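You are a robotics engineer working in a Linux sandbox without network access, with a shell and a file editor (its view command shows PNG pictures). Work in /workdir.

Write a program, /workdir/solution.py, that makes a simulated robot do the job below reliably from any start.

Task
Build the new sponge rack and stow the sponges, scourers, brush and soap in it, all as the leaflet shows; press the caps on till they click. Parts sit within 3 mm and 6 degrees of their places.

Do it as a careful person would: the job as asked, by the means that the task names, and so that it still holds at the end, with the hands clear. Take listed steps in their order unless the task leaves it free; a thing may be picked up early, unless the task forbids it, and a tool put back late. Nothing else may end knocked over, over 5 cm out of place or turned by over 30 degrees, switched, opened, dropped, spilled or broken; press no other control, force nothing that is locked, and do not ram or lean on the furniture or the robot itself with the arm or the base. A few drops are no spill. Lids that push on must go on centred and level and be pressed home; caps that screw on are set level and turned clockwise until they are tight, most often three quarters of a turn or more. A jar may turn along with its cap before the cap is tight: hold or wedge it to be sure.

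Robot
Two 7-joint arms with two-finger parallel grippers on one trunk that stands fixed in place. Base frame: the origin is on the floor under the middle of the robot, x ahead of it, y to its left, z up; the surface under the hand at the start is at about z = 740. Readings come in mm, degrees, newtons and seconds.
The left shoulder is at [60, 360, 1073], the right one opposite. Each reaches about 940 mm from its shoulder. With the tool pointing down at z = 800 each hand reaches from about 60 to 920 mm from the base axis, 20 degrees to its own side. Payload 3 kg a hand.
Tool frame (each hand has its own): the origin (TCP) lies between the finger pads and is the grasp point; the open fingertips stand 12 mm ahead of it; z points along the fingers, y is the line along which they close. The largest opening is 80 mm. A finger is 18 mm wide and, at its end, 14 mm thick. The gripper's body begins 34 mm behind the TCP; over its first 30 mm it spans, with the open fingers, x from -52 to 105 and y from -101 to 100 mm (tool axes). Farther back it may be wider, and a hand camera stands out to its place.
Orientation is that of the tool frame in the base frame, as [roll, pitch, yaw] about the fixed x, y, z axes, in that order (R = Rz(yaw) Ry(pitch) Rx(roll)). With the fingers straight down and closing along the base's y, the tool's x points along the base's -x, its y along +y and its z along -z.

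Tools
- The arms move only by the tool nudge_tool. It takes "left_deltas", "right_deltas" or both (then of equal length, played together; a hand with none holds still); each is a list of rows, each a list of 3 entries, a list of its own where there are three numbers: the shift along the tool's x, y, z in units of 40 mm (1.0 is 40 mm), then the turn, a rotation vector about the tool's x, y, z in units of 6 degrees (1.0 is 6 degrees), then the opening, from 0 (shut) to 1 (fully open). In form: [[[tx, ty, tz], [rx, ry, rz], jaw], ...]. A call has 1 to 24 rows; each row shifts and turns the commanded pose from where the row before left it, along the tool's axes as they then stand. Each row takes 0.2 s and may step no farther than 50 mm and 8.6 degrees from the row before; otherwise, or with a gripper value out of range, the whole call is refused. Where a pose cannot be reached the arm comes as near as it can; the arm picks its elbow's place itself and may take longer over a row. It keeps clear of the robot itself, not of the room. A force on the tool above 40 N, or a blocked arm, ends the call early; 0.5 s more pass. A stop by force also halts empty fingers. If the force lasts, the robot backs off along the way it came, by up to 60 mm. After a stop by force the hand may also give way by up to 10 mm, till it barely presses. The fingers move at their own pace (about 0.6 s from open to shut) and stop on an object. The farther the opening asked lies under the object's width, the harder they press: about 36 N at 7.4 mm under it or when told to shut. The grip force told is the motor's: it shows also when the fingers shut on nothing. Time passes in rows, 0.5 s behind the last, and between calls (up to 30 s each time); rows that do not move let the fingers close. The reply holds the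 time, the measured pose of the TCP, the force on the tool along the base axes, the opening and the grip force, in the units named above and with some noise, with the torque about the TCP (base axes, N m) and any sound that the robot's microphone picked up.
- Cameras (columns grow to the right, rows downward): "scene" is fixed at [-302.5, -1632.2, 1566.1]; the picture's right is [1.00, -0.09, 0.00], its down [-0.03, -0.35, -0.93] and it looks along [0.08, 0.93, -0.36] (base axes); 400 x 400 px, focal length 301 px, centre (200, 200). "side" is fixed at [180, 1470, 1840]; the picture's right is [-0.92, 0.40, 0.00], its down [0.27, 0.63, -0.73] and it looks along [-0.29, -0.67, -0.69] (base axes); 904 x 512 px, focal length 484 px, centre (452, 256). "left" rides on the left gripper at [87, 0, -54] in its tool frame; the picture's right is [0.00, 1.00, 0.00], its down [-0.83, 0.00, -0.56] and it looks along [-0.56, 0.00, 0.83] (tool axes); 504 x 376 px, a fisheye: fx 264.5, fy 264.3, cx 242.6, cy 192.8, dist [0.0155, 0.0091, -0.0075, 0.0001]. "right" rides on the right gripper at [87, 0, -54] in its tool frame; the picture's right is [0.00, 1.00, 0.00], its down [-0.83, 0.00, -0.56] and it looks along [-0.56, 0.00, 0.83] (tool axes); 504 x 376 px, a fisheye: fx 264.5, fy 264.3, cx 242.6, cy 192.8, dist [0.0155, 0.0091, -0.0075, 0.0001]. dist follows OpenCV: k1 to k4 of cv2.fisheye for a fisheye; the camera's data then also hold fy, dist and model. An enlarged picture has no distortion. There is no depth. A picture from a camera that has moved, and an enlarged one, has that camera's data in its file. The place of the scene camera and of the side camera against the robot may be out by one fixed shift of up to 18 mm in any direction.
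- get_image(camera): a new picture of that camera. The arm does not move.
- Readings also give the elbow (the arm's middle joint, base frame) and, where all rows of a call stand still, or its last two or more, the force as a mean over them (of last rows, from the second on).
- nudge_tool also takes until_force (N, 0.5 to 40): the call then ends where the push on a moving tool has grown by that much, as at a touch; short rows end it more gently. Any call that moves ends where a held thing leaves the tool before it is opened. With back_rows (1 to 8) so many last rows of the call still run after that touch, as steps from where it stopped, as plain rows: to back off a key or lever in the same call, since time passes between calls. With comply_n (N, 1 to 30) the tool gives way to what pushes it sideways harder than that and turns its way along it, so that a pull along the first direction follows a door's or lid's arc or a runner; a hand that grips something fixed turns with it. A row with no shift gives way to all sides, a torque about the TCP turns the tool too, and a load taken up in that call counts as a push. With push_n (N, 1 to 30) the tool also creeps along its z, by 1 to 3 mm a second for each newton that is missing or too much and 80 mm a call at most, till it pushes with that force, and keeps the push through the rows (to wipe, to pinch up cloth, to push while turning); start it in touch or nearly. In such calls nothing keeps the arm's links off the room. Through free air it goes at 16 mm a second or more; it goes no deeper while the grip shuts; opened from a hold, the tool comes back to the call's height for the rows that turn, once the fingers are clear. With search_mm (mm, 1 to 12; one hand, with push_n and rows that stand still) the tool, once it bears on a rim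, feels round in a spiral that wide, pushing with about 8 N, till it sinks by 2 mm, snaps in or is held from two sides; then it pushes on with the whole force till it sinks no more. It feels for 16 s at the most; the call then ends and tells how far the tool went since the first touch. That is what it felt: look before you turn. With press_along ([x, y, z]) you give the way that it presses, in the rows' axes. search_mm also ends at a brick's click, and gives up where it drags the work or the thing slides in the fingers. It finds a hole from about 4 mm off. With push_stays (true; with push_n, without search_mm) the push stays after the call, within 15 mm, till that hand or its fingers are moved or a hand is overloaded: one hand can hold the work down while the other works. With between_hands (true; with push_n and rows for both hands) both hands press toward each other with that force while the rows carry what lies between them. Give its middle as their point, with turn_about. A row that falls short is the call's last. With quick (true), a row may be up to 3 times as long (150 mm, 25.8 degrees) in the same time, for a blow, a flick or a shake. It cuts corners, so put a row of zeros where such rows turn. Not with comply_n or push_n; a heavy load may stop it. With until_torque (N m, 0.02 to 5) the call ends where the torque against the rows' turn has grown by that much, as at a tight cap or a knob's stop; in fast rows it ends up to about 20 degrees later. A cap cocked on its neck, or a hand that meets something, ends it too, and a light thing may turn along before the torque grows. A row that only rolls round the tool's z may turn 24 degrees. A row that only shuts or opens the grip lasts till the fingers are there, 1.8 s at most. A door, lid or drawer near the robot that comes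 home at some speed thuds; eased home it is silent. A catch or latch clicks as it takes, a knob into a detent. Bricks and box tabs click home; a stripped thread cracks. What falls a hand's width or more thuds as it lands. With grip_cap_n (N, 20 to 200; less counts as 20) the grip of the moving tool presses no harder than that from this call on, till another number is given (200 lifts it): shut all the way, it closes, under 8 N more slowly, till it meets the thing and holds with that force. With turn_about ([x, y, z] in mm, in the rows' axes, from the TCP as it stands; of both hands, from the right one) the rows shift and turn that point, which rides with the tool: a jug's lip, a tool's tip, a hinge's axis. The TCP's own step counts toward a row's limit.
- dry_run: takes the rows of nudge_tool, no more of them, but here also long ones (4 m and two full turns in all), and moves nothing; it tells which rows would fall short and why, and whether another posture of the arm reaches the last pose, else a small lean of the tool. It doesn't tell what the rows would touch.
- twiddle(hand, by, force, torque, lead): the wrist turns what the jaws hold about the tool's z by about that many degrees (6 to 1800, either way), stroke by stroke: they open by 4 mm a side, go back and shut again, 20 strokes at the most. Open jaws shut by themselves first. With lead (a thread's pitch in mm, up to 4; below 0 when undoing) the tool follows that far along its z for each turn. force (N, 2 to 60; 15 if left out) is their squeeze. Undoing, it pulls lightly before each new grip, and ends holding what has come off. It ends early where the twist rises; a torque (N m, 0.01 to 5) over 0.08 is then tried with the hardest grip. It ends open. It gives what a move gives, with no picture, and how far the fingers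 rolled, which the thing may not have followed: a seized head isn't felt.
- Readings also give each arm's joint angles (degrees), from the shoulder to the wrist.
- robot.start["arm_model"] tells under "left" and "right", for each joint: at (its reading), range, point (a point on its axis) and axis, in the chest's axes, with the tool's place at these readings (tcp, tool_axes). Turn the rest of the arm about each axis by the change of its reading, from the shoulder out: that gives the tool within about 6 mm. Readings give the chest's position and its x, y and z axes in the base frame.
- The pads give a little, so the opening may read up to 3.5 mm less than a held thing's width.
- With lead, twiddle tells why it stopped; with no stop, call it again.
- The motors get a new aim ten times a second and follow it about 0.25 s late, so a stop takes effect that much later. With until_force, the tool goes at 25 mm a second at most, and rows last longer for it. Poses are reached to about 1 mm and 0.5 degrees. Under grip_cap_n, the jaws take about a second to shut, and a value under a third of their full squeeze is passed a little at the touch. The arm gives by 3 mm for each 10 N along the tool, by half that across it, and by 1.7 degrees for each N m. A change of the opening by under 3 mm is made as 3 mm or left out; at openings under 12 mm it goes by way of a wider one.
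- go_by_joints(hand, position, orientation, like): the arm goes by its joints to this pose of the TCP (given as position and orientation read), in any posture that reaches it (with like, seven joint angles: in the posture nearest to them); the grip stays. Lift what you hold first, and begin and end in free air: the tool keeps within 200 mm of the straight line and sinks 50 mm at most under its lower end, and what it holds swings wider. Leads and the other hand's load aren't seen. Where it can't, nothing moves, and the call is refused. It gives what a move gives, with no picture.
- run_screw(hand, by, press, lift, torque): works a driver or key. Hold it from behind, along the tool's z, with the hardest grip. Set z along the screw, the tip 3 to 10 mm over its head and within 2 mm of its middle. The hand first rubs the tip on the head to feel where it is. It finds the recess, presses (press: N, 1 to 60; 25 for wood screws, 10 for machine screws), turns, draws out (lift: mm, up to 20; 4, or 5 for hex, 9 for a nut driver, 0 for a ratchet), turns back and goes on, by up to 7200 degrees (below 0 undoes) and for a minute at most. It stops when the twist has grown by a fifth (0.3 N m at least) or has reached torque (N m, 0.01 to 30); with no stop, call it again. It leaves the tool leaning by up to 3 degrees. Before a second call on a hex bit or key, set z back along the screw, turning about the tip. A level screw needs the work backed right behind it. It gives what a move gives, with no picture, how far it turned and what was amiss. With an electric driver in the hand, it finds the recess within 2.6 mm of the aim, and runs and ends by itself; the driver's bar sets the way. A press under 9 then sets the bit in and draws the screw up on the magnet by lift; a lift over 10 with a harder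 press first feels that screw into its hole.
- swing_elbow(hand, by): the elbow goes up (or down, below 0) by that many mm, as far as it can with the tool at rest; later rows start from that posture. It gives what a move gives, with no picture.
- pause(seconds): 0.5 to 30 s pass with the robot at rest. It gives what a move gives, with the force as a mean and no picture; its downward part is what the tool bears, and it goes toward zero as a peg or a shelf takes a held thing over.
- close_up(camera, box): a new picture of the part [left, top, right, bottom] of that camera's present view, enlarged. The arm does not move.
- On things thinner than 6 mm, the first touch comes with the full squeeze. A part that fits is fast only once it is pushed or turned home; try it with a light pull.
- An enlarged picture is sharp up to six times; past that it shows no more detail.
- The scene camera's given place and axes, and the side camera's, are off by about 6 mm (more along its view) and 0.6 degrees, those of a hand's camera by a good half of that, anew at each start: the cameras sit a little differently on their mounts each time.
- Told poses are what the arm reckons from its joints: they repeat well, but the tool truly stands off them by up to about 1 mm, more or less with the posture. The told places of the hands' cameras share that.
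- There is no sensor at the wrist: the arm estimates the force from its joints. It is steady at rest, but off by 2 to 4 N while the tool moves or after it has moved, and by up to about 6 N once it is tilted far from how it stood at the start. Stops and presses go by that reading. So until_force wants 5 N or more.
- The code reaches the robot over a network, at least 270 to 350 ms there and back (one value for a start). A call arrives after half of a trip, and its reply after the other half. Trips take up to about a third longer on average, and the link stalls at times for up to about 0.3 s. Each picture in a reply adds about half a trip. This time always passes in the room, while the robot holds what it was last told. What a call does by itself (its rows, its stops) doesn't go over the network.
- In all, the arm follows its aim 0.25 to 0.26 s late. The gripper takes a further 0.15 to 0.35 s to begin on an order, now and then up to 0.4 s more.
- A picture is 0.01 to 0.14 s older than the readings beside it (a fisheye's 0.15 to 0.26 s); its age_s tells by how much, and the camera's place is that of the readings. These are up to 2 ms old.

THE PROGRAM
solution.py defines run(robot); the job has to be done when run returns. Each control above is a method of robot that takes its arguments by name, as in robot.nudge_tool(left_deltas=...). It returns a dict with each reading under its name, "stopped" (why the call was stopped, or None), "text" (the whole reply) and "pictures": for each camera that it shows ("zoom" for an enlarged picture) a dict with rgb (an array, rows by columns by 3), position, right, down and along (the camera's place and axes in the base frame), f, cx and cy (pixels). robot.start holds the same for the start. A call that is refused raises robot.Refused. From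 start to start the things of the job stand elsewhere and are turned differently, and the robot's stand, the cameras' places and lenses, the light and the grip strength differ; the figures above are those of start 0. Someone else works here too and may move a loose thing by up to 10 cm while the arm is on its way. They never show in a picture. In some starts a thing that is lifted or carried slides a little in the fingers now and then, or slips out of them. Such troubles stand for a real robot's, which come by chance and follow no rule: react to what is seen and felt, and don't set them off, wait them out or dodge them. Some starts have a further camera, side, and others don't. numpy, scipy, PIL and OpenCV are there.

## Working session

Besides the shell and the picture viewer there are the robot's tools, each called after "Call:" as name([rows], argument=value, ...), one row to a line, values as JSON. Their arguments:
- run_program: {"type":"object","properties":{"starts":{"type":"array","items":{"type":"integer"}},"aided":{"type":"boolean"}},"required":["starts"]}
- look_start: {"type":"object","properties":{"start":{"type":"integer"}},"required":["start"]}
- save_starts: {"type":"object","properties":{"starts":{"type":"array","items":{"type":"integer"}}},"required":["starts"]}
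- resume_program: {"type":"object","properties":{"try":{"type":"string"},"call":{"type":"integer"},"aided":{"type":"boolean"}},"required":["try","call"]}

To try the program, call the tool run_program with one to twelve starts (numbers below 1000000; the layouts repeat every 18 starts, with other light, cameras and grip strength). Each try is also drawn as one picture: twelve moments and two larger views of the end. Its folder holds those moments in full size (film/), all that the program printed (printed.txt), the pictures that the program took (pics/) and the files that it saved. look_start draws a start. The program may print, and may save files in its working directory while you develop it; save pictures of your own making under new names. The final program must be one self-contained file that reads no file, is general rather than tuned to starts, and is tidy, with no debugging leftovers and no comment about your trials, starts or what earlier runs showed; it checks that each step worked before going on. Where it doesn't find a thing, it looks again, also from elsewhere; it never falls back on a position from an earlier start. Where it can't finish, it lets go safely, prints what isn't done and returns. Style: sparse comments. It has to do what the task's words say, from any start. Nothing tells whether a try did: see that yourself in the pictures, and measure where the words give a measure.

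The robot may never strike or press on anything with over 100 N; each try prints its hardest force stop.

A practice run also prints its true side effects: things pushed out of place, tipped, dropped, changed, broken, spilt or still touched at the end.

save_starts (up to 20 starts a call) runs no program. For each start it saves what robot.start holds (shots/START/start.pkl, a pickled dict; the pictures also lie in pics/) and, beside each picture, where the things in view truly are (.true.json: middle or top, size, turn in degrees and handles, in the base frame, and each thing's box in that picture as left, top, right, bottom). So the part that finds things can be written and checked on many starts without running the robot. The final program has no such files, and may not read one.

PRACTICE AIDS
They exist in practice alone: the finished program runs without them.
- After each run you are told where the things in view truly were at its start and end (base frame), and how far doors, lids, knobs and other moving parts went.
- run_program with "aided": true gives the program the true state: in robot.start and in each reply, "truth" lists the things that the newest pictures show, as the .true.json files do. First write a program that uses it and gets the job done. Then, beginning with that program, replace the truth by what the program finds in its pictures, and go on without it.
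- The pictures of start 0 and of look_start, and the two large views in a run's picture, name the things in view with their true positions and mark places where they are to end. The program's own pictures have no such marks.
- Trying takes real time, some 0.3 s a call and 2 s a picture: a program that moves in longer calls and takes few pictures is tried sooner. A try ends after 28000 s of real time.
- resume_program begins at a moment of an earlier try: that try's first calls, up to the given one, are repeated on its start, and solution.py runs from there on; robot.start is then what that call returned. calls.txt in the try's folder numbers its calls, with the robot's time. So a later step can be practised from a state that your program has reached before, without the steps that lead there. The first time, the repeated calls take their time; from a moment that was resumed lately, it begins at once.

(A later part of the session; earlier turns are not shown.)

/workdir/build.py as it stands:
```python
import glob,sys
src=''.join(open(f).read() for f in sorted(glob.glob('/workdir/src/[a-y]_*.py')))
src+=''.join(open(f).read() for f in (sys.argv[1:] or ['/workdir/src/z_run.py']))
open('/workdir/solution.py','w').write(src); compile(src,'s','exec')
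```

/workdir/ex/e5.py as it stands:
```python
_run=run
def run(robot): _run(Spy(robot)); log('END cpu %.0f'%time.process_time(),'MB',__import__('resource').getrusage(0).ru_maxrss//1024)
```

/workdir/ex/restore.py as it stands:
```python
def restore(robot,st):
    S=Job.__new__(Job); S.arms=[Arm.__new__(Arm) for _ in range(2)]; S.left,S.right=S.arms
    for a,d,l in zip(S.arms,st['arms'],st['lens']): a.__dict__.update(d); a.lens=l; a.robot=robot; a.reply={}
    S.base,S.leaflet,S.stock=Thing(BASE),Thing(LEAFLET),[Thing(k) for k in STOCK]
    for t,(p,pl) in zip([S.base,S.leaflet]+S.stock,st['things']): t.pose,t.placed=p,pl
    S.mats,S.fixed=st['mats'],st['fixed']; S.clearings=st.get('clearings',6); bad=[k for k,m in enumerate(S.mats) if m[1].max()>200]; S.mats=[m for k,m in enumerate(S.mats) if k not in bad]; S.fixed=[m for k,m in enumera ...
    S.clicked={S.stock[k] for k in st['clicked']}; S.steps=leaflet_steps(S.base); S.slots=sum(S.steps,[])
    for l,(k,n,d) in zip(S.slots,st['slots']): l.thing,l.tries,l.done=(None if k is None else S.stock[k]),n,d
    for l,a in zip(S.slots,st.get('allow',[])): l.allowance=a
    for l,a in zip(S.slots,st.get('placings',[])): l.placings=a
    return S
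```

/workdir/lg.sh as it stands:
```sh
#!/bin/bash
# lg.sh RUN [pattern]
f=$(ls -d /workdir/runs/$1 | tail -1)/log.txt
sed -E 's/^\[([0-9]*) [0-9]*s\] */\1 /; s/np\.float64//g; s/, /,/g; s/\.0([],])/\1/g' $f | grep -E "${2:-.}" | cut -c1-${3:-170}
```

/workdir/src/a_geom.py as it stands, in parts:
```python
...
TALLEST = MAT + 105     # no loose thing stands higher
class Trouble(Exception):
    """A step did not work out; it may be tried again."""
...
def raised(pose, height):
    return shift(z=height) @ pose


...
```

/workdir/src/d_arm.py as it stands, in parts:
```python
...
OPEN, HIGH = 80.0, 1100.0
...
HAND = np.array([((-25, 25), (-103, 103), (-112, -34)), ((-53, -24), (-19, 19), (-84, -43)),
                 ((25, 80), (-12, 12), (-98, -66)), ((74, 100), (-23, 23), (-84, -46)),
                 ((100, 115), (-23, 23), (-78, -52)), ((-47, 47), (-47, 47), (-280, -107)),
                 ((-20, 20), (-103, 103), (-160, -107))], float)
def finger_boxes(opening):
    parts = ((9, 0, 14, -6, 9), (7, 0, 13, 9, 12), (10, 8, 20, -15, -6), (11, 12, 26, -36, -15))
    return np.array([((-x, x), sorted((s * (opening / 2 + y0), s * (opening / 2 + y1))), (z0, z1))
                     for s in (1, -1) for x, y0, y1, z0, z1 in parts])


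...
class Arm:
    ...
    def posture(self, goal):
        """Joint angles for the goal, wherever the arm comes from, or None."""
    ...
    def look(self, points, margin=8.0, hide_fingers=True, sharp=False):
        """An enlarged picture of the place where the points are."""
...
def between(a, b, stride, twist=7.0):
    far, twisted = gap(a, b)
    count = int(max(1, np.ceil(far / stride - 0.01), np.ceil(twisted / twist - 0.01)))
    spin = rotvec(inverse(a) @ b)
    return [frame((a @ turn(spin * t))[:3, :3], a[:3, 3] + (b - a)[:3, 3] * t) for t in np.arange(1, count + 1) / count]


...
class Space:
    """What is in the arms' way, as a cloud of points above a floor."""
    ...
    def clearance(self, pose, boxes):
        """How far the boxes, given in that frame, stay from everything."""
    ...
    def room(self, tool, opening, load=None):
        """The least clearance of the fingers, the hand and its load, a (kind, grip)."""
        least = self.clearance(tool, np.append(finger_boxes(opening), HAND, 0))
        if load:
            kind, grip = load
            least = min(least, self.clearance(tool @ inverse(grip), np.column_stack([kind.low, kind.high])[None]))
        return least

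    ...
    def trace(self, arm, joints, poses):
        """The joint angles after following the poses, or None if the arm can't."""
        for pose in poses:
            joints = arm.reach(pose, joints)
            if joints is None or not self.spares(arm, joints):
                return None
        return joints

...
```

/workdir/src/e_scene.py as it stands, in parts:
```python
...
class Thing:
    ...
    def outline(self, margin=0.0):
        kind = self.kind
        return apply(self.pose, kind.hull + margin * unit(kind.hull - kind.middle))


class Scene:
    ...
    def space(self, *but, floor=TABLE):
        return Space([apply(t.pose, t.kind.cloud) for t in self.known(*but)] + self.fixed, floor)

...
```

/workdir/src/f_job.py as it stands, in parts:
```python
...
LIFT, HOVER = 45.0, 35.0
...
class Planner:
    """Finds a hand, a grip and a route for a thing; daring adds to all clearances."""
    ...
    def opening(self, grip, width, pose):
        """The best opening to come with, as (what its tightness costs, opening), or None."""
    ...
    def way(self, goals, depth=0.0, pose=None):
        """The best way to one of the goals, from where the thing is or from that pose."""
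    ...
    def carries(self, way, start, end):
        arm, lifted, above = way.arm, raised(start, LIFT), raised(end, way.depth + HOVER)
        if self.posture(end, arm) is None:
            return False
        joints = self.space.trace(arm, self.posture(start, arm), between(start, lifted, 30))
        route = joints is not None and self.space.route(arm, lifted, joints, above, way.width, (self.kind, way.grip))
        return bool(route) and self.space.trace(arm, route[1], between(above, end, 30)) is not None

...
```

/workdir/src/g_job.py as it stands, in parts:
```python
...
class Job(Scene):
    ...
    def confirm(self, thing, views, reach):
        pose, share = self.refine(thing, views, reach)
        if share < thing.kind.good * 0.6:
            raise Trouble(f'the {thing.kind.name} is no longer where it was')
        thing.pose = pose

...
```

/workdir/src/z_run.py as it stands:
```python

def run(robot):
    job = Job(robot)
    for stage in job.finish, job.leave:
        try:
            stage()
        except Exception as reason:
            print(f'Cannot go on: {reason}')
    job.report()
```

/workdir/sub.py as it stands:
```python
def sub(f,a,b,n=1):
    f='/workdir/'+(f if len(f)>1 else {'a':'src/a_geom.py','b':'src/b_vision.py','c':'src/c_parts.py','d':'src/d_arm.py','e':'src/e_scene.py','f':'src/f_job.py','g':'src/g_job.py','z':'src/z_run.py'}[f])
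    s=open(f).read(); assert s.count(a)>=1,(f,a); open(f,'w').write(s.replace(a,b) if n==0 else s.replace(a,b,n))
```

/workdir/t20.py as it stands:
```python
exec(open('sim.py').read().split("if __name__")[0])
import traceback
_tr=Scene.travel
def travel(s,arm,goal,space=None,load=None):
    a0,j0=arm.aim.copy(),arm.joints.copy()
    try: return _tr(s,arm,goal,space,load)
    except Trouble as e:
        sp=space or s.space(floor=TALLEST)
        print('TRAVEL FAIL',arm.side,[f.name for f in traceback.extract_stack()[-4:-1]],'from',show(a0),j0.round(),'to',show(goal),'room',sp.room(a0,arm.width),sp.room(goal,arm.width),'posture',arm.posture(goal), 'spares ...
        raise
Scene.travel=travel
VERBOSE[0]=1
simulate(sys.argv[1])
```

```bash
cd /workdir && cat > /tmp/e.py <<'EOF'
from sub import sub
sub('f','''def grips(kind, pose):''','''def overhead(tool):
    """The tool straight above, clear of any loose thing."""
    return raised(tool, max(30, 5 - Space(floor=TALLEST).clearance(tool, np.append(finger_boxes(OPEN), HAND, 0))))


def grips(kind, pose):''')
sub('f','''            if opening and cost + opening[0] < limit() and self.posture(pose @ grip, arm) is not None:
''','''            if opening and cost + opening[0] < limit() and all(self.posture(tool, arm) is not None for tool in (pose @ grip, overhead(pose @ grip))):
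''')
sub('g','''        high = next(pose for pose in (raised(goal, 10 * k) for k in itertools.count()) if Space(floor=TALLEST).room(pose, OPEN) > 5)
''','''        high = overhead(goal)
''')
sub('f','max(30, 5 - Space','max(0, 5 - Space')
EOF
python /tmp/e.py; cat dev.py; (python sim.py '021_start13' '021_start7' '021_start8' '019_start1*' > /tmp/a.txt 2>&1 &); python sim.py '021_start14' '021_start9' '021_start10' '019_start[456]' > /tmp/b.txt 2>&1; sleep 30; cat /tmp/a.txt /tmp/b.txt | cut -c1-230
```

```text
import glob,pickle,json,os,sys,time
for _f in sorted(glob.glob('/workdir/src/[a-y]_*.py')): exec(compile(open(_f).read(),_f,'exec'))
from PIL import Image
np.set_printoptions(suppress=True,linewidth=200)
def load(f): return pickle.load(open(f,'rb'))
def tile(ims,out='v/a.png',cols=4,scale=1):
    ims=[cv2.resize(i,None,fx=scale,fy=scale,interpolation=cv2.INTER_AREA) for i in ims]
    w=max(i.shape[1] for i in ims);h=max(i.shape[0] for i in ims)
    M=np.zeros((h*((len(ims)+cols-1)//cols),w*cols,3),np.uint8)
    for k,i in enumerate(ims): M[(k//cols)*h:(k//cols)*h+i.shape[0],(k%cols)*w:(k%cols)*w+i.shape[1]]=i
    Image.fromarray(M).save(out)
def draw(view,items,label='',spacing=4):
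    im=np.clip(255*(view.rgb/230.)**0.8,0,255).astype(np.uint8)
    for shape,pose in items:
        P=apply(pose,shape.points)
        for a,b,s,cue,n in shape.edges(view,pose,spacing):
            for u in view.project(P[a]+(P[b]-P[a])*s[:,None]): im[int(np.clip(round(u[1]),0,im.shape[0]-1)),int(np.clip(round(u[0]),0,im.shape[1]-1))]=(255,0,60)
    cv2.putText(im,label,(3,14),0,.5,(255,255,0)); return im
def show(p): return np.round([*p[:3,3],heading(p[:3,0]),angle(p[:3,2],Z)],1).tolist()
def truth(s):
    things={}
    for f in glob.glob(f'/workdir/shots/{s}/pics/*.true.json'):
        for t in json.load(open(f))['things']: things[(t['name'],tuple(t['centre']))]=t
    return list(things.values())
def unpack(d):
    v=View.__new__(View); v.__dict__.update(d); v.cues={}
    if v.rgb.ndim<3: v.rgb=cv2.imdecode(v.rgb,1); v.free=cv2.imdecode(v.free,0)
    return v
KINDS={k.name:k for k in STOCK+[BASE,LEAFLET]}
021_start14 ok {'look': 169, 'call': 399, 'unw': 10} 69s
   cap left DETOUR slant 0->9 open +8 room 3.1/2.7 part +6 grip [1.0, -8.0, 11.0]
021_start9 ok {'look': 173, 'call': 399, 'unw': 10} 57s
021_start10 ok {'look': 169, 'call': 397, 'unw': 6} 50s
   soap right DETOUR slant 0->0 open +20 room 25.0/25.0 part +6 grip [0.0, 0.0, 88.0]
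   (ik fails) [491.9, -141.9, 1025.9, 45.0, 180.0]
   (ik fails) [491.9, -141.9, 1050.6, 45.0, 180.0]
   (ik fails) [491.9, -141.9, 1075.3, 45.0, 180.0]
   (ik fails) [491.9, -141.9, 1100.0, 45.0, 180.0]
   (ik fails) [491.9, -141.9, 1100.0, 45.0, 180.0]
019_start4 ok {'look': 176, 'call': 412, 'unw': 10} 66s
   soap right DETOUR slant 0->0 open +20 room 25.0/25.0 part +6 grip [-0.0, 0.0, 88.0]
019_start5 ok {'look': 176, 'call': 403, 'unw': 6} 58s
no clear way for the left arm; trying again
019_start6 ok {'look': 176, 'call': 402, 'unw': 8} 65s
```

```bash
cd /workdir && python t20.py 019_start6 2>&1 | grep -B1 -A2 FAIL | cut -c1-330; cat /tmp/a.txt
```

```text
   drip pan left  slant 10->10 open +28 room 2.1/3.5 part +6 grip [-1.0, 41.0, 17.0]
TRAVEL FAIL left ['advance', 'place', 'carry'] from [284.3, 68.3, 810.4, 88.0, 170.0] [  5.  12.  44. 155. -34.  28. -12.] to [563.7, 111.5, 798.2, -88.8, 170.0] room 20.825640288181276 24.951872598946352 posture [ 14.70199395  28.87607034  10.5191865  126.65221155  11.22071853  21.01898212 104.56292436] spares True
no clear way for the left arm; trying again
   drip pan left  slant 0->0 open +13 room 4.5/5.0 part +6 grip [0.0, 41.0, 17.0]
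no clear way for the left arm; trying again
no clear way for the right arm; trying again
   cap right DETOUR slant 30->40 open +8 room 3.9/5.3 part +6 grip [2.0, 6.0, 1.0]
021_start13 ok {'look': 188, 'call': 432, 'unw': 12} 95s
021_start7 ok {'look': 169, 'call': 392, 'unw': 8} 66s
   cap left DETOUR slant 0->31 open +4 room 0.3/6.6 part +6 grip [-9.0, -9.0, 10.0]
021_start8 ok {'look': 173, 'call': 397, 'unw': 9} 59s
019_start11 ok {'look': 169, 'call': 385, 'unw': 8} 59s
019_start12 ok {'look': 169, 'call': 395, 'unw': 12} 78s
   soap right DETOUR slant 30->60 open +20 room 8.8/9.6 part +14 grip [1.0, 2.0, 86.0]
019_start16 ok {'look': 176, 'call': 417, 'unw': 10} 56s
```

```bash
cd /workdir && cat > /tmp/e.py <<'EOF'
from sub import sub
sub('f','''    def carries(self, way, start, end):
        arm, lifted, above = way.arm, raised(start, LIFT), raised(end, way.depth + HOVER)
        if self.posture(end, arm) is None:
            return False
        joints = self.space.trace(arm, self.posture(start, arm), between(start, lifted, 30))
''','''    def carries(self, way, start, end, joints=None):
        arm, lifted, above = way.arm, raised(start, LIFT), raised(end, way.depth + HOVER)
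        if self.posture(end, arm) is None:
            return False
        joints = self.space.trace(arm, self.posture(start, arm) if joints is None else joints, between(start, lifted, 30))
''')
sub('g','''        view = arm.look(thing.outline())
        self.confirm(thing, [view], 2.0)
''','''        if not Planner(self, thing, arm).carries(way, thing.pose @ way.grip, way.goal @ way.grip, arm.joints):
            raise Trouble(f'the {arm.side} arm stands badly for carrying the {kind.name}')
        view = arm.look(thing.outline())
        self.confirm(thing, [view], 2.0)
''')
EOF
python /tmp/e.py; (python t20.py 019_start6 > /tmp/a.txt 2>&1 &); python t20.py 021_start13 2>&1 | grep -B1 -A2 -E 'FAIL|again' | cut -c1-330; grep -A2 -E 'FAIL|again' /tmp/a.txt
```

```text
the left arm stands badly for carrying the drip pan; trying again
   drip pan left  slant 0->0 open +13 room 6.3/1.3 part +6 grip [0.0, 41.0, 20.0]
   short post left  slant 0->0 open +13 room 8.5/10.0 part +6 grip [-0.0, 0.0, 42.0]
the left arm stands badly for carrying the drip pan; trying again
   drip pan left  slant 10->10 open +8 room 2.9/3.5 part +6 grip [-1.0, 41.0, 17.0]
   short post left  slant 0->0 open +20 room 10.3/10.0 part +6 grip [0.0, -0.0, 42.0]
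```

```bash
cd /workdir && python build.py ex/log.py src/z_run.py ex/e5.py && python -m pyflakes solution.py 2>/dev/null | head; pgrep -af 'free|mem' | head -3; free -m; du -sh runs; df -h . | tail -1
```

```text
6 [kworker/R-kvfree_rcu_reclaim]
37 [kworker/R-bpf_arena_free]
4122 sh -c while true; do echo $(date +%H:%M) $(free -m | sed -n 2p); sleep 60; done
               total        used        free      shared  buff/cache   available
Mem:            3984         377        3563          13         282        3606
Swap:              0           0           0
3.1G	runs
/dev/vda        252G  4.6G   77G   6% /
```

Call:
run_program(starts=[15,17,8,13,14,22,23,24], aided=true)

```text
start 15: the program ran to its end; ended at 1249 s after 492 calls; force stops 1, the hardest at 40 N; side effects: none; picture: runs/022_start15/film.png
truly, at the start (base frame, mm): rack base middle [579.0, 160.0, 753.0], turned -93.0 degrees; drip pan middle [376.0, 192.0, 758.0], turned 95.0 degrees; sponge basket middle [505.0, 393.0, 765.0], turned 0.0 degrees; brush basket middle [539.0, 588.0, 764.0], turned -169.0 degrees; short post middle [453.0, 203.0, 786.0], turned -90.0 degrees; tall post middle [453.0, 263.0, 804.0], turned -90.0 degrees; short post middle [452.0, 113.0, 786.0], turned -90.0 degrees; tall post middle [452.0, 53.0, 804.0], turned -90.0 degrees; yellow dish sponge middle [414.0, -135.0, 764.0], turned 52.0 degrees; green dish sponge middle [540.0, -220.0, 764.0], turned -92.0 degrees; red dish sponge middle [460.0, -276.0, 762.0], turned -96.0 degrees; blue dish sponge middle [540.0, -100.0, 761.0], turned -93.0 degrees; soap dispenser middle [629.0, -189.0, 801.0], turned 1.0 degrees; pot brush middle [650.0, -258.0, 778.0], turned 38.0 degrees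; wire scourer middle [717.0, -150.0, 757.0], turned -152.0 degrees; wire scourer middle [626.0, -121.0, 767.0], turned 107.0 degrees
truly, at the end (base frame, mm): rack base middle [579.0, 160.0, 753.0], turned -93.0 degrees; drip pan middle [375.0, 186.0, 758.0], turned 96.0 degrees; sponge basket middle [505.0, 393.0, 765.0], turned 0.0 degrees; brush basket middle [539.0, 588.0, 764.0], turned -169.0 degrees; short post middle [453.0, 203.0, 786.0], turned -90.0 degrees; tall post middle [453.0, 263.0, 804.0], turned -90.0 degrees; short post middle [452.0, 113.0, 786.0], turned -90.0 degrees; tall post middle [452.0, 53.0, 804.0], turned -90.0 degrees; yellow dish sponge middle [414.0, -135.0, 764.0], turned 52.0 degrees; green dish sponge middle [540.0, -220.0, 764.0], turned -92.0 degrees; red dish sponge middle [460.0, -276.0, 762.0], turned -96.0 degrees; blue dish sponge middle [540.0, -100.0, 761.0], turned -93.0 degrees; soap dispenser middle [629.0, -189.0, 801.0], turned 1.0 degrees; pot brush middle [650.0, -258.0, 778.0], turned 38.0 degrees; wire scourer middle [717.0, -150.0, 757.0], turned -152.0 degrees; wire scourer middle [626.0, -121.0, 767.0], turned 107.0 degrees
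the drip pan does not go down into its place; trying again
the drip pan does not go down into its place; trying again
the fingers do not get down to the drip pan; trying again
the fingers do not get down to the drip pan; trying again
the drip pan does not go down into its place; trying again
the drip pan does not go down into its place; trying again
the fingers do not get down to the drip pan; trying again
the fingers do not get down to the drip pan; trying again
the fingers do not get down to the drip pan; trying again
Cannot go on: the drip pan will not go into its place
Not done: the drip pan is not in the rack; the short post is not in the rack; the short post is not in the rack; the sponge basket is not in the rack; the yellow sponge is not in the rack; the red sponge is not in the rack; the green sponge is not in the rack; the blue sponge is not in the rack; the tall post is not in the rack; the tall post is not in the rack; the brush basket is not in the rack; the cap is not in the rack; the cap is not in the rack; the scourer is not in the rack; the scourer is not in the rack; the brush is not in the rack; the soap is not in the rack

start 17: the program ran to its end; ended at 1883 s after 772 calls; force stops 0; side effects: none; picture: runs/022_start17/film.png
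truly, at the start (base frame, mm): rack base middle [527.0, 107.0, 753.0], turned -92.0 degrees; drip pan middle [315.0, 101.0, 758.0], turned -90.0 degrees; sponge basket middle [433.0, 373.0, 765.0], turned 3.0 degrees; brush basket middle [449.0, 531.0, 765.0], turned -164.0 degrees; short post middle [389.0, 146.0, 786.0], turned -90.0 degrees; tall post middle [389.0, 206.0, 804.0], turned -90.0 degrees; short post middle [389.0, 56.0, 786.0], turned -90.0 degrees; tall post middle [389.0, -4.0, 804.0], turned -90.0 degrees; yellow dish sponge middle [402.0, -144.0, 764.0], turned -86.0 degrees; green dish sponge middle [498.0, -302.0, 764.0], turned -63.0 degrees; red dish sponge middle [404.0, -264.0, 762.0], turned -87.0 degrees; blue dish sponge middle [492.0, -143.0, 761.0], turned -92.0 degrees; soap dispenser middle [581.0, -292.0, 801.0], turned -89.0 degrees; pot brush middle [312.0, -272.0, 778.0], turned -79.0 degrees; wire scourer middle [583.0, -87.0, 767.0], turned 99.0 degrees; wire scourer middle [605.0, -197.0, 767.0], turned -80.0 degrees
truly, at the end (base frame, mm): rack base middle [527.0, 107.0, 753.0], turned -92.0 degrees; drip pan middle [526.0, 106.0, 755.0], turned -92.0 degrees; sponge basket middle [527.0, 107.0, 786.0], turned 89.0 degrees; brush basket middle [449.0, 531.0, 765.0], turned -164.0 degrees; short post middle [530.0, 241.0, 783.0], turned -96.0 degrees; tall post middle [389.0, 206.0, 804.0], turned -90.0 degrees; short post middle [523.0, -27.0, 783.0], turned -93.0 degrees; tall post middle [389.0, -4.0, 804.0], turned -90.0 degrees; yellow dish sponge middle [529.0, 164.0, 788.0], turned -91.0 degrees; green dish sponge middle [498.0, -302.0, 764.0], turned -63.0 degrees; red dish sponge middle [526.0, 49.0, 786.0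], turned -91.0 degrees; blue dish sponge middle [493.0, -144.0, 761.0], turned -93.0 degrees; soap dispenser middle [581.0, -292.0, 801.0], turned -89.0 degrees; pot brush middle [312.0, -272.0, 778.0], turned -79.0 degrees; wire scourer middle [583.0, -87.0, 767.0], turned 99.0 degrees; wire scourer middle [605.0, -197.0, 767.0], turned -80.0 degrees
the yellow sponge is no longer where it was; trying again
the fingers do not get down to the yellow sponge; trying again
the fingers do not get down to the yellow sponge; trying again
the fingers do not get down to the yellow sponge; trying again
the fingers do not get down to the yellow sponge; trying again
the fingers do not get down to the yellow sponge; trying again
the fingers do not get down to the yellow sponge; trying again
the yellow sponge has slipped out; trying again
Cannot go on: the yellow sponge will not go into its place
Not done: the yellow sponge is not in the rack; the red sponge is not in the rack; the green sponge is not in the rack; the blue sponge is not in the rack; the tall post is not in the rack; the tall post is not in the rack; the brush basket is not in the rack; the cap is not in the rack; the cap is not in the rack; the scourer is not in the rack; the scourer is not in the rack; the brush is not in the rack; the soap is not in the rack

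start 8: the program ran to its end; ended at 2575 s after 1095 calls; force stops 1, the hardest at 40 N; side effects: none; picture: runs/022_start8/film.png
truly, at the start (base frame, mm): rack base middle [525.0, 200.0, 753.0], turned -90.0 degrees; drip pan middle [332.0, 200.0, 758.0], turned -90.0 degrees; sponge basket middle [460.0, 443.0, 765.0], turned 1.0 degrees; brush basket middle [475.0, 640.0, 764.0], turned 157.0 degrees; short post middle [406.0, 245.0, 786.0], turned -90.0 degrees; tall post middle [406.0, 305.0, 804.0], turned -90.0 degrees; short post middle [406.0, 155.0, 786.0], turned -90.0 degrees; tall post middle [406.0, 95.0, 804.0], turned -90.0 degrees; yellow dish sponge middle [400.0, -50.0, 764.0], turned -87.0 degrees; green dish sponge middle [490.0, -170.0, 764.0], turned -92.0 degrees; red dish sponge middle [413.0, -261.0, 759.0], turned -94.0 degrees; blue dish sponge middle [490.0, -50.0, 761.0], turned -93.0 degrees; soap dispenser middle [658.0, -60.0, 791.0], turned 111.0 degrees; pot brush middle [419.0, -139.0, 778.0], turned -128.0 degrees; wire scourer middle [663.0, -178.0, 757.0], turned -21.0 degrees; wire scourer middle [577.0, -110.0, 767.0], turned -90.0 degrees
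truly, at the end (base frame, mm): rack base middle [525.0, 200.0, 753.0], turned -90.0 degrees; drip pan middle [525.0, 200.0, 755.0], turned -90.0 degrees; sponge basket middle [525.0, 200.0, 786.0], turned 90.0 degrees; brush basket middle [526.0, 200.0, 884.0], turned 90.0 degrees; short post middle [525.0, 334.0, 783.0], turned -86.0 degrees; tall post middle [525.0, 334.0, 855.0], turned -93.0 degrees; short post middle [525.0, 66.0, 783.0], turned -89.0 degrees; tall post middle [525.0, 66.0, 855.0], turned -89.0 degrees; yellow dish sponge middle [526.0, 256.0, 788.0], turned -90.0 degrees; green dish sponge middle [525.0, 258.0, 816.0], turned -90.0 degrees; red dish sponge middle [525.0, 142.0, 786.0], turned -90.0 degrees; blue dish sponge middle [525.0, 141.0, 809.0], turned -90.0 degrees; soap dispenser middle [658.0, -60.0, 791.0], turned 111.0 degrees; pot brush middle [419.0, -139.0, 778.0], turned -128.0 degrees; wire scourer middle [663.0, -178.0, 757.0], turned -21.0 degrees; wire scourer middle [577.0, -110.0, 767.0], turned -90.0 degrees
the fingers do not get down to the drip pan; trying again
the yellow sponge is no longer where it was; trying again
the fingers do not get down to the cap; trying again
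the fingers do not get down to the cap; trying again
the fingers do not get down to the cap; trying again
the fingers do not get down to the cap; trying again
the fingers do not get down to the cap; trying again
the fingers do not get down to the cap; trying again
the fingers do not get down to the cap; trying again
the fingers do not get down to the cap; trying again
the fingers do not get down to the cap; trying again
Cannot go on: the cap will not go into its place
Not done: the cap is not in the rack; the scourer is not in the rack; the scourer is not in the rack; the brush is not in the rack; the soap is not in the rack

start 13: the program ran to its end; ended at 2674 s after 1145 calls; force stops 0; side effects: none; picture: runs/022_start13/film.png
truly, at the start (base frame, mm): rack base middle [630.0, 113.0, 753.0], turned -89.0 degrees; drip pan middle [433.0, 109.0, 758.0], turned -92.0 degrees; sponge basket middle [570.0, 347.0, 765.0], turned 0.0 degrees; brush basket middle [596.0, 538.0, 765.0], turned 35.0 degrees; short post middle [508.0, 152.0, 786.0], turned -92.0 degrees; tall post middle [510.0, 212.0, 804.0], turned -92.0 degrees; short post middle [505.0, 62.0, 786.0], turned -92.0 degrees; tall post middle [503.0, 2.0, 804.0], turned -92.0 degrees; yellow dish sponge middle [475.0, -172.0, 764.0], turned 159.0 degrees; green dish sponge middle [590.0, -270.0, 764.0], turned -92.0 degrees; red dish sponge middle [435.0, -274.0, 762.0], turned -174.0 degrees; blue dish sponge middle [590.0, -150.0, 761.0], turned -93.0 degrees; soap dispenser middle [743.0, -153.0, 791.0], turned 120.0 degrees; pot brush middle [376.0, -202.0, 773.0], turned 150.0 degrees; wire scourer middle [672.0, -226.0, 767.0], turned -94.0 degrees; wire scourer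 middle [750.0, -300.0, 757.0], turned 147.0 degrees
truly, at the end (base frame, mm): rack base middle [630.0, 113.0, 753.0], turned -89.0 degrees; drip pan middle [631.0, 114.0, 755.0], turned 91.0 degrees; sponge basket middle [630.0, 112.0, 786.0], turned -89.0 degrees; brush basket middle [630.0, 113.0, 884.0], turned 91.0 degrees; short post middle [627.0, 247.0, 783.0], turned -91.0 degrees; tall post middle [627.0, 246.0, 855.0], turned -89.0 degrees; short post middle [632.0, -21.0, 783.0], turned -94.0 degrees; tall post middle [632.0, -21.0, 855.0], turned -93.0 degrees; yellow dish sponge middle [629.0, 170.0, 788.0], turned 91.0 degrees; green dish sponge middle [628.0, 170.0, 816.0], turned -89.0 degrees; red dish sponge middle [630.0, 54.0, 786.0], turned 91.0 degrees; blue dish sponge middle [631.0, 54.0, 809.0], turned -89.0 degrees; soap dispenser middle [628.0, 198.0, 923.0], turned -90.0 degrees; pot brush middle [629.0, 142.0, 900.0], turned 112.0 degrees; wire scourer middle [630.0, 83.0, 889.0], turned -27.0 degrees; wire scourer middle [632.0, 26.0, 889.0], turned 73.0 degrees
the cap does not go down into its place; trying again
no clear way for the right arm; trying again
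no clear way for the right arm; trying again
The rack is built and filled.

start 14: the program ran to its end; ended at 2226 s after 971 calls; force stops 0; side effects: none; picture: runs/022_start14/film.png
truly, at the start (base frame, mm): rack base middle [579.0, 149.0, 753.0], turned -89.0 degrees; drip pan middle [355.0, 200.0, 758.0], turned -91.0 degrees; sponge basket middle [429.0, 401.0, 765.0], turned 172.0 degrees; brush basket middle [498.0, 533.0, 765.0], turned -3.0 degrees; short post middle [463.0, 201.0, 786.0], turned -88.0 degrees; tall post middle [461.0, 261.0, 804.0], turned -88.0 degrees; short post middle [466.0, 111.0, 786.0], turned -88.0 degrees; tall post middle [468.0, 51.0, 804.0], turned -88.0 degrees; yellow dish sponge middle [450.0, -100.0, 764.0], turned -87.0 degrees; green dish sponge middle [526.0, -220.0, 764.0], turned -150.0 degrees; red dish sponge middle [389.0, -299.0, 761.0], turned -117.0 degrees; blue dish sponge middle [540.0, -100.0, 761.0], turned -93.0 degrees; soap dispenser middle [703.0, -195.0, 791.0], turned 113.0 degrees; pot brush middle [329.0, -196.0, 774.0], turned -148.0 degrees; wire scourer middle [627.0, -121.0, 767.0], turned 102.0 degrees; wire scourer middle [700.0, -97.0, 757.0], turned 7.0 degrees
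truly, at the end (base frame, mm): rack base middle [579.0, 149.0, 753.0], turned -89.0 degrees; drip pan middle [581.0, 150.0, 755.0], turned -89.0 degrees; sponge basket middle [579.0, 149.0, 786.0], turned 91.0 degrees; brush basket middle [580.0, 150.0, 884.0], turned -89.0 degrees; short post middle [576.0, 283.0, 783.0], turned -87.0 degrees; tall post middle [576.0, 283.0, 855.0], turned -93.0 degrees; short post middle [583.0, 15.0, 783.0], turned -89.0 degrees; tall post middle [583.0, 16.0, 855.0], turned -85.0 degrees; yellow dish sponge middle [579.0, 206.0, 788.0], turned -89.0 degrees; green dish sponge middle [578.0, 208.0, 816.0], turned -88.0 degrees; red dish sponge middle [581.0, 90.0, 786.0], turned -88.0 degrees; blue dish sponge middle [581.0, 91.0, 809.0], turned -89.0 degrees; soap dispenser middle [577.0, 236.0, 923.0], turned -89.0 degrees; pot brush middle [579.0, 179.0, 900.0], turned -180.0 degrees; wire scourer middle [583.0, 63.0, 889.0], turned 163.0 degrees; wire scourer middle [581.0, 119.0, 889.0], turned 31.0 degrees
the fingers do not get down to the drip pan; trying again
The rack is built and filled.

start 22: the program ran to its end; ended at 2341 s after 1037 calls; force stops 1, the hardest at 40 N; side effects: none; picture: runs/022_start22/film.png
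truly, at the start (base frame, mm): rack base middle [573.0, 90.0, 753.0], turned -89.0 degrees; drip pan middle [352.0, 171.0, 758.0], turned -80.0 degrees; sponge basket middle [495.0, 354.0, 765.0], turned 3.0 degrees; brush basket middle [513.0, 541.0, 765.0], turned -1.0 degrees; short post middle [457.0, 154.0, 786.0], turned -87.0 degrees; tall post middle [454.0, 214.0, 804.0], turned -87.0 degrees; short post middle [462.0, 64.0, 786.0], turned -87.0 degrees; tall post middle [466.0, 4.0, 804.0], turned -87.0 degrees; yellow dish sponge middle [450.0, -150.0, 764.0], turned -87.0 degrees; green dish sponge middle [560.0, -307.0, 764.0], turned -27.0 degrees; red dish sponge middle [450.0, -270.0, 762.0], turned -88.0 degrees; blue dish sponge middle [669.0, -351.0, 759.0], turned -78.0 degrees; soap dispenser middle [618.0, -210.0, 801.0], turned 156.0 degrees; pot brush middle [368.0, -197.0, 778.0], turned 89.0 degrees; wire scourer middle [627.0, -125.0, 767.0], turned -90.0 degrees; wire scourer middle [718.0, -208.0, 757.0], turned -20.0 degrees
truly, at the end (base frame, mm): rack base middle [573.0, 90.0, 753.0], turned -89.0 degrees; drip pan middle [571.0, 90.0, 755.0], turned -89.0 degrees; sponge basket middle [573.0, 90.0, 786.0], turned 91.0 degrees; brush basket middle [573.0, 90.0, 884.0], turned -89.0 degrees; short post middle [570.0, 224.0, 783.0], turned -88.0 degrees; tall post middle [569.0, 224.0, 855.0], turned -85.0 degrees; short post middle [575.0, -44.0, 783.0], turned -89.0 degrees; tall post middle [575.0, -44.0, 855.0], turned -84.0 degrees; yellow dish sponge middle [572.0, 147.0, 788.0], turned -89.0 degrees; green dish sponge middle [571.0, 150.0, 816.0], turned 91.0 degrees; red dish sponge middle [573.0, 31.0, 786.0], turned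 -90.0 degrees; blue dish sponge middle [573.0, 33.0, 809.0], turned -89.0 degrees; soap dispenser middle [570.0, 177.0, 923.0], turned -90.0 degrees; pot brush middle [571.0, 118.0, 900.0], turned 86.0 degrees; wire scourer middle [573.0, 60.0, 889.0], turned -74.0 degrees; wire scourer middle [574.0, 4.0, 889.0], turned 27.0 degrees
the left arm stands badly for carrying the drip pan; trying again
The rack is built and filled.

start 23: the program ran to its end; ended at 2557 s after 1191 calls; force stops 0; side effects: none; picture: runs/022_start23/film.png
truly, at the start (base frame, mm): rack base middle [558.0, 147.0, 753.0], turned -91.0 degrees; drip pan middle [382.0, 150.0, 758.0], turned -90.0 degrees; sponge basket middle [486.0, 400.0, 765.0], turned 3.0 degrees; brush basket middle [521.0, 589.0, 765.0], turned 38.0 degrees; short post middle [456.0, 195.0, 786.0], turned -90.0 degrees; tall post middle [456.0, 255.0, 804.0], turned -90.0 degrees; short post middle [456.0, 105.0, 786.0], turned -90.0 degrees; tall post middle [456.0, 45.0, 804.0], turned -90.0 degrees; yellow dish sponge middle [450.0, -100.0, 764.0], turned -87.0 degrees; green dish sponge middle [545.0, -253.0, 764.0], turned 102.0 degrees; red dish sponge middle [440.0, -312.0, 759.0], turned 83.0 degrees; blue dish sponge middle [544.0, -117.0, 761.0], turned -58.0 degrees; soap dispenser middle [627.0, -250.0, 801.0], turned -90.0 degrees; pot brush middle [440.0, -221.0, 778.0], turned 45.0 degrees; wire scourer middle [657.0, -57.0, 767.0], turned 97.0 degrees; wire scourer middle [720.0, -169.0, 757.0], turned 146.0 degrees
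truly, at the end (base frame, mm): rack base middle [558.0, 147.0, 753.0], turned -91.0 degrees; drip pan middle [559.0, 146.0, 755.0], turned 89.0 degrees; sponge basket middle [558.0, 147.0, 786.0], turned 89.0 degrees; brush basket middle [558.0, 146.0, 884.0], turned 89.0 degrees; short post middle [560.0, 280.0, 783.0], turned -93.0 degrees; tall post middle [560.0, 280.0, 855.0], turned -90.0 degrees; short post middle [556.0, 13.0, 783.0], turned -96.0 degrees; tall post middle [556.0, 12.0, 855.0], turned -89.0 degrees; yellow dish sponge middle [559.0, 204.0, 788.0], turned -91.0 degrees; green dish sponge middle [558.0, 204.0, 816.0], turned 89.0 degrees; red dish sponge middle [554.0, 88.0, 786.0], turned 88.0 degrees; blue dish sponge middle [556.0, 88.0, 809.0], turned -92.0 degrees; soap dispenser middle [561.0, 234.0, 923.0], turned -90.0 degrees; pot brush middle [558.0, 175.0, 900.0], turned 42.0 degrees; wire scourer middle [557.0, 116.0, 889.0], turned 179.0 degrees; wire scourer middle [557.0, 60.0, 889.0], turned -177.0 degrees
the left arm stands badly for carrying the drip pan; trying again
the red sponge is no longer where it was; trying again
The rack is built and filled.

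start 24: the program ran to its end; ended at 2473 s after 1129 calls; force stops 0; side effects: none; picture: runs/022_start24/film.png
truly, at the start (base frame, mm): rack base middle [523.0, 110.0, 753.0], turned -89.0 degrees; drip pan middle [327.0, 67.0, 758.0], turned -92.0 degrees; sponge basket middle [445.0, 355.0, 765.0], turned 3.0 degrees; brush basket middle [502.0, 543.0, 765.0], turned -28.0 degrees; short post middle [402.0, 154.0, 786.0], turned -87.0 degrees; tall post middle [399.0, 214.0, 804.0], turned -87.0 degrees; short post middle [406.0, 64.0, 786.0], turned -87.0 degrees; tall post middle [408.0, 5.0, 804.0], turned -87.0 degrees; yellow dish sponge middle [400.0, -150.0, 764.0], turned -87.0 degrees; green dish sponge middle [484.0, -323.0, 764.0], turned -115.0 degrees; red dish sponge middle [400.0, -270.0, 762.0], turned -88.0 degrees; blue dish sponge middle [490.0, -150.0, 761.0], turned -93.0 degrees; soap dispenser middle [668.0, -168.0, 791.0], turned 49.0 degrees; pot brush middle [271.0, -306.0, 772.0], turned 170.0 degrees; wire scourer middle [584.0, -156.0, 767.0], turned -54.0 degrees; wire scourer middle [663.0, -259.0, 757.0], turned -38.0 degrees
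truly, at the end (base frame, mm): rack base middle [523.0, 110.0, 753.0], turned -89.0 degrees; drip pan middle [521.0, 109.0, 755.0], turned -89.0 degrees; sponge basket middle [523.0, 110.0, 786.0], turned 91.0 degrees; brush basket middle [523.0, 110.0, 884.0], turned -89.0 degrees; short post middle [520.0, 244.0, 783.0], turned -84.0 degrees; tall post middle [520.0, 244.0, 855.0], turned -87.0 degrees; short post middle [526.0, -24.0, 783.0], turned -100.0 degrees; tall post middle [526.0, -23.0, 855.0], turned -86.0 degrees; yellow dish sponge middle [521.0, 166.0, 788.0], turned -88.0 degrees; green dish sponge middle [522.0, 168.0, 816.0], turned -89.0 degrees; red dish sponge middle [524.0, 52.0, 786.0], turned -89.0 degrees; blue dish sponge middle [524.0, 52.0, 809.0], turned -89.0 degrees; soap dispenser middle [520.0, 196.0, 923.0], turned -91.0 degrees; pot brush middle [523.0, 139.0, 900.0], turned 159.0 degrees; wire scourer middle [524.0, 82.0, 889.0], turned 2.0 degrees; wire scourer middle [525.0, 24.0, 889.0], turned 1.0 degrees
The rack is built and filled.
```

```bash
cd /workdir; ./lg.sh 022_start15 . 190 | awk '/STOCK/{f=1} f' | grep -v -E 'refine (base|leaflet)' | head -90
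```

```text
199 STOCK [('base',[580.1,161.1,736.6,-92.9,0]),('leaflet',[697,139.3,735.1,-89.5,0]),('sponge basket',[506.2,394.5,750.4,0.3,0]),('brush basket',[539.5,587.4,749.7,11.4,7.4]),('yellow spong
199 == advance drip pan 0
201 fit sponge basket 0.72 [-1.5,-0.8,0] [0,-0,-0.1] f19
201 fit cap 0.15 [0.6,-0.2,0.1] [-0,-0,-0] f20
201 fit drip pan 0.58 [-0.9,0.4,0.5] [0,0,-0.1] f21
201 fit tall post 0.68 [0.3,0,0] [0,-0,-0] f22
201 fit tall post 0.85 [-0.2,-0.4,0] [-0,0,-0] f23
201 fit short post 0.65 [-0.8,0.2,-0.1] [0,0,-0] f24
201 fit short post 0.56 [-0.2,-0.3,0] [-0,0,0] f25
205 refine cap [497.8,-27.1,749.6,-2.6,90] 0.87 [-0.1,0.8,5.7] f26
205 plan drip pan left  slant 0->0 yaw -85->-93 grip [-44,-41,17] open 6 8 goal [580.1,161.1,743.6,87.1,0] 1.4s
205 rearrange left [-23,37,61,126,-38,32,-28]
207 rearranged left [32,-6,8,121,1,65,-50]
215 refine drip pan [376.2,192.8,748.6,95.3,0] 0.89 [0.4,2.1,-0.9] f28
215 plan drip pan left  slant 0->0 yaw -85->-93 grip [-44,-41,17] open 6 8 goal [580.5,161.3,745.7,87,0] 1.1s
219 refine drip pan [375.7,192.6,750,95.4,0] 0.89 [-0.5,-0.1,1.4] f29
219 refine drip pan [376.1,192.8,749.5,95.3,0] 0.97 [0.4,0.1,-0.6] f30
222 fit drip pan 0.65 [-0.9,-0.1,0.2] [-0,0,0.3] f31
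227 picked width 2.4 19.3
228 TRUE drip pan in tool [43.2,-40.8,8.6] est [45,-41,9] 95.0 0
228 grip drip pan [0.61] best 0.61 [-0,-0.1,0.4] [0.2,0.1,0.2] f32
230 TRUE drip pan in tool [42.8,-40.7,8.5] est [45,-41,9] 87.0 0
230 grip drip pan [0.59] best 0.60 [-0,-0.1,0.4] [0.3,-0,0.1] f33
233 left in row 4 (left hand): the force on the tool changed by as much as was as  [619.8,114.3,769.6] [1.8,0.7,0.4] 2.4
235 TRUE drip pan in tool [43,-40.9,8.6] est [45,-41,9] 87.0 0
235 grip drip pan [0.6] best 0.61 [0.1,-0.1,0.5] [0.1,0,0.1] f34
238 left in row 3 (left hand): the force on the tool changed by as much as was as  [620.4,113.8,769.6] [0.6,-0.2,-0.9] 2.4
239 TROUBLE in advance the drip pan does not go down into its place
241 release [ 1.4 -0.9  1.8] width 2.4 thing [374.6,192.2,750.6,95.3,0.1]
245 == advance drip pan 1
247 fit sponge basket 0.77 [-0.2,1.2,1] [-0,0,0] f35
247 fit cap 0.85 [0.8,0.6,-0.1] [-0,-0,-0] f36
247 fit drip pan 0.59 [1,0.3,0.1] [0,-0,0.2] f37
247 fit tall post 0.67 [0.4,0.8,-0] [-0,0,0] f38
247 fit tall post 0.67 [1,0.7,-0.1] [-0,0,-0] f39
247 fit short post 0.51 [0.2,0.5,-0] [-0,-0,0] f40
247 fit short post 0.71 [0.3,0.3,-0] [-0,0,0] f41
247 plan drip pan left  slant 0->0 yaw -85->-93 grip [-44,-41,17] open 10 8 goal [580.5,161.3,745.7,87,0] 1.1s
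255 refine drip pan [375.4,191.4,748.8,95.5,0] 0.85 [0.8,-0.8,-1.8] f43
255 plan drip pan left  slant 0->0 yaw -85->-93 grip [-44,-41,17] open 6 8 goal [580.2,161.6,745.7,87.1,0] 1.2s
259 refine drip pan [374.1,191,749.9,95.5,0] 0.91 [-1.3,-0.4,1.1] f44
259 refine drip pan [375.8,191.2,749.6,95.5,0] 0.88 [1.7,0.2,-0.3] f45
262 fit drip pan 0.74 [-1.3,-0.1,0.2] [0,-0,-0.2] f46
266 picked width 2.4 20.1
267 TRUE drip pan in tool [44.4,-40.7,9.7] est [44.7,-41,10] 96.0 0
267 grip drip pan [0.56] best 0.56 [-0,-0.2,0.2] [0.1,0,0.3] f47
269 TRUE drip pan in tool [44.2,-41.1,10.1] est [44.7,-41,10] 87.0 0
269 grip drip pan [0.62] best 0.62 [0.1,-0,-0.1] [0.2,-0,0.1] f48
271 left in row 6 (left hand): the force on the tool changed by as much as was as  [619,115.4,770.4] [0.6,0.6,0.9] 2.4
273 TRUE drip pan in tool [44.2,-41,10.3] est [44.7,-41,10] 87.0 1
273 grip drip pan [0.63] best 0.63 [0.5,-0.1,-0.2] [-0,-0,-0.1] f49
276 left in row 3 (left hand): the force on the tool changed by as much as was as  [619.8,114.8,770.5] [1.6,1.9,-0.1] 2.4
277 TROUBLE in advance the drip pan does not go down into its place
279 release [1.4 0.1 0.2] width 2.4 thing [374.6,189,750.8,95.9,0.6]
283 == advance drip pan 2
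283 rearrange left [-85,-17,122,151,38,25,-81]
285 rearranged left [24,-24,6,139,3,65,-56]
287 fit sponge basket 0.76 [-0.3,0.9,0.9] [-0,0,0] f50
287 fit cap 0.85 [0.6,0.4,-0.1] [-0,0,-0] f51
287 fit drip pan 0.69 [1.1,1.1,-0] [0,0,0.1] f52
287 fit tall post 0.67 [0.3,0.7,-0] [0,-0,-0] f53
287 fit tall post 0.74 [0.7,0.7,-0.1] [-0,0,-0] f54
287 fit short post 0.59 [0.2,0.4,-0] [-0,-0,0] f55
287 fit short post 0.71 [0,0.2,-0] [-0,0,0] f56
287 plan drip pan right  slant 1->0 yaw -264->87 grip [-0,41,20] open 22 8 goal [580.2,161.6,745.7,87.1,0] 1.3s
294 rearrange right [-7,45,68,91,-44,74,8]
296 rearranged right [34,-6,10,121,1,65,-17]
300 refine drip pan [375,188.3,740.5,95.8,0] 0.98 [0.4,-0.7,-10.3] f58
300 plan drip pan right  slant 0->0 yaw -264->87 grip [-0,41,20] open 6 8 goal [579.3,159.5,737.2,86.9,0] 3.9s
304 refine drip pan [374.7,187.3,740.8,95.8,0] 0.91 [-0.3,-1,0.3] f59
304 refine drip pan [374.9,188.7,740.4,95.8,0] 0.86 [0.1,1.3,-0.3] f60
306 right in row 9 (right hand): the force on the tool changed by as much as was a  [333.3,184.3,777.9] [0.3,-0.5,1.3] 5.1
306 TROUBLE in pick the fingers do not get down to the drip pan
307 == advance drip pan 3
312 fit sponge basket 0.77 [-1.8,-0.6,-0] [0,-0,-0.1] f61
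312 fit cap 0.48 [-0.1,-0.7,0.1] [0,0,0] f62
312 fit drip pan 0.62 [-0.8,0.1,0.7] [0,0,0.1] f63
312 fit tall post 0.61 [0.1,-0,-0] [0,-0,-0] f64
312 fit tall post 0.87 [-0,-0.2,0] [0,-0,0] f65
312 fit short post 0.61 [-0.8,0.3,-0.1] [0,0,-0] f66
312 fit short post 0.62 [0,-0.3,0] [0,-0,-0] f67
312 plan drip pan right  slant 0->0 yaw -264->87 grip [-0,41,20] open 6 8 goal [579.3,159.5,737.2,86.9,0] 5.1s
323 refine drip pan [374.9,188.3,740.3,95.8,0] 0.96 [0,-0.4,-0.2] f69
323 plan drip pan right  slant 0->0 yaw -264->87 grip [-0,41,20] open 6 8 goal [579.5,159.5,737.3,86.8,0] 4.3s
328 refine drip pan [374.7,187.1,740.6,95.8,0] 0.93 [-0.2,-1.2,0.3] f70
328 refine drip pan [374.8,188.5,740.3,95.8,0] 0.85 [0,1.5,-0.3] f71
330 right in row 12 (right hand): the force on the tool changed by as much as was   [334.8,184.3,766] [-0.5,1.3,1.3] 6.1
330 TROUBLE in pick the fingers do not get down to the drip pan
332 == advance drip pan 4
337 fit sponge basket 0.72 [-1.6,-0.9,0] [0,-0,-0.1] f72
```

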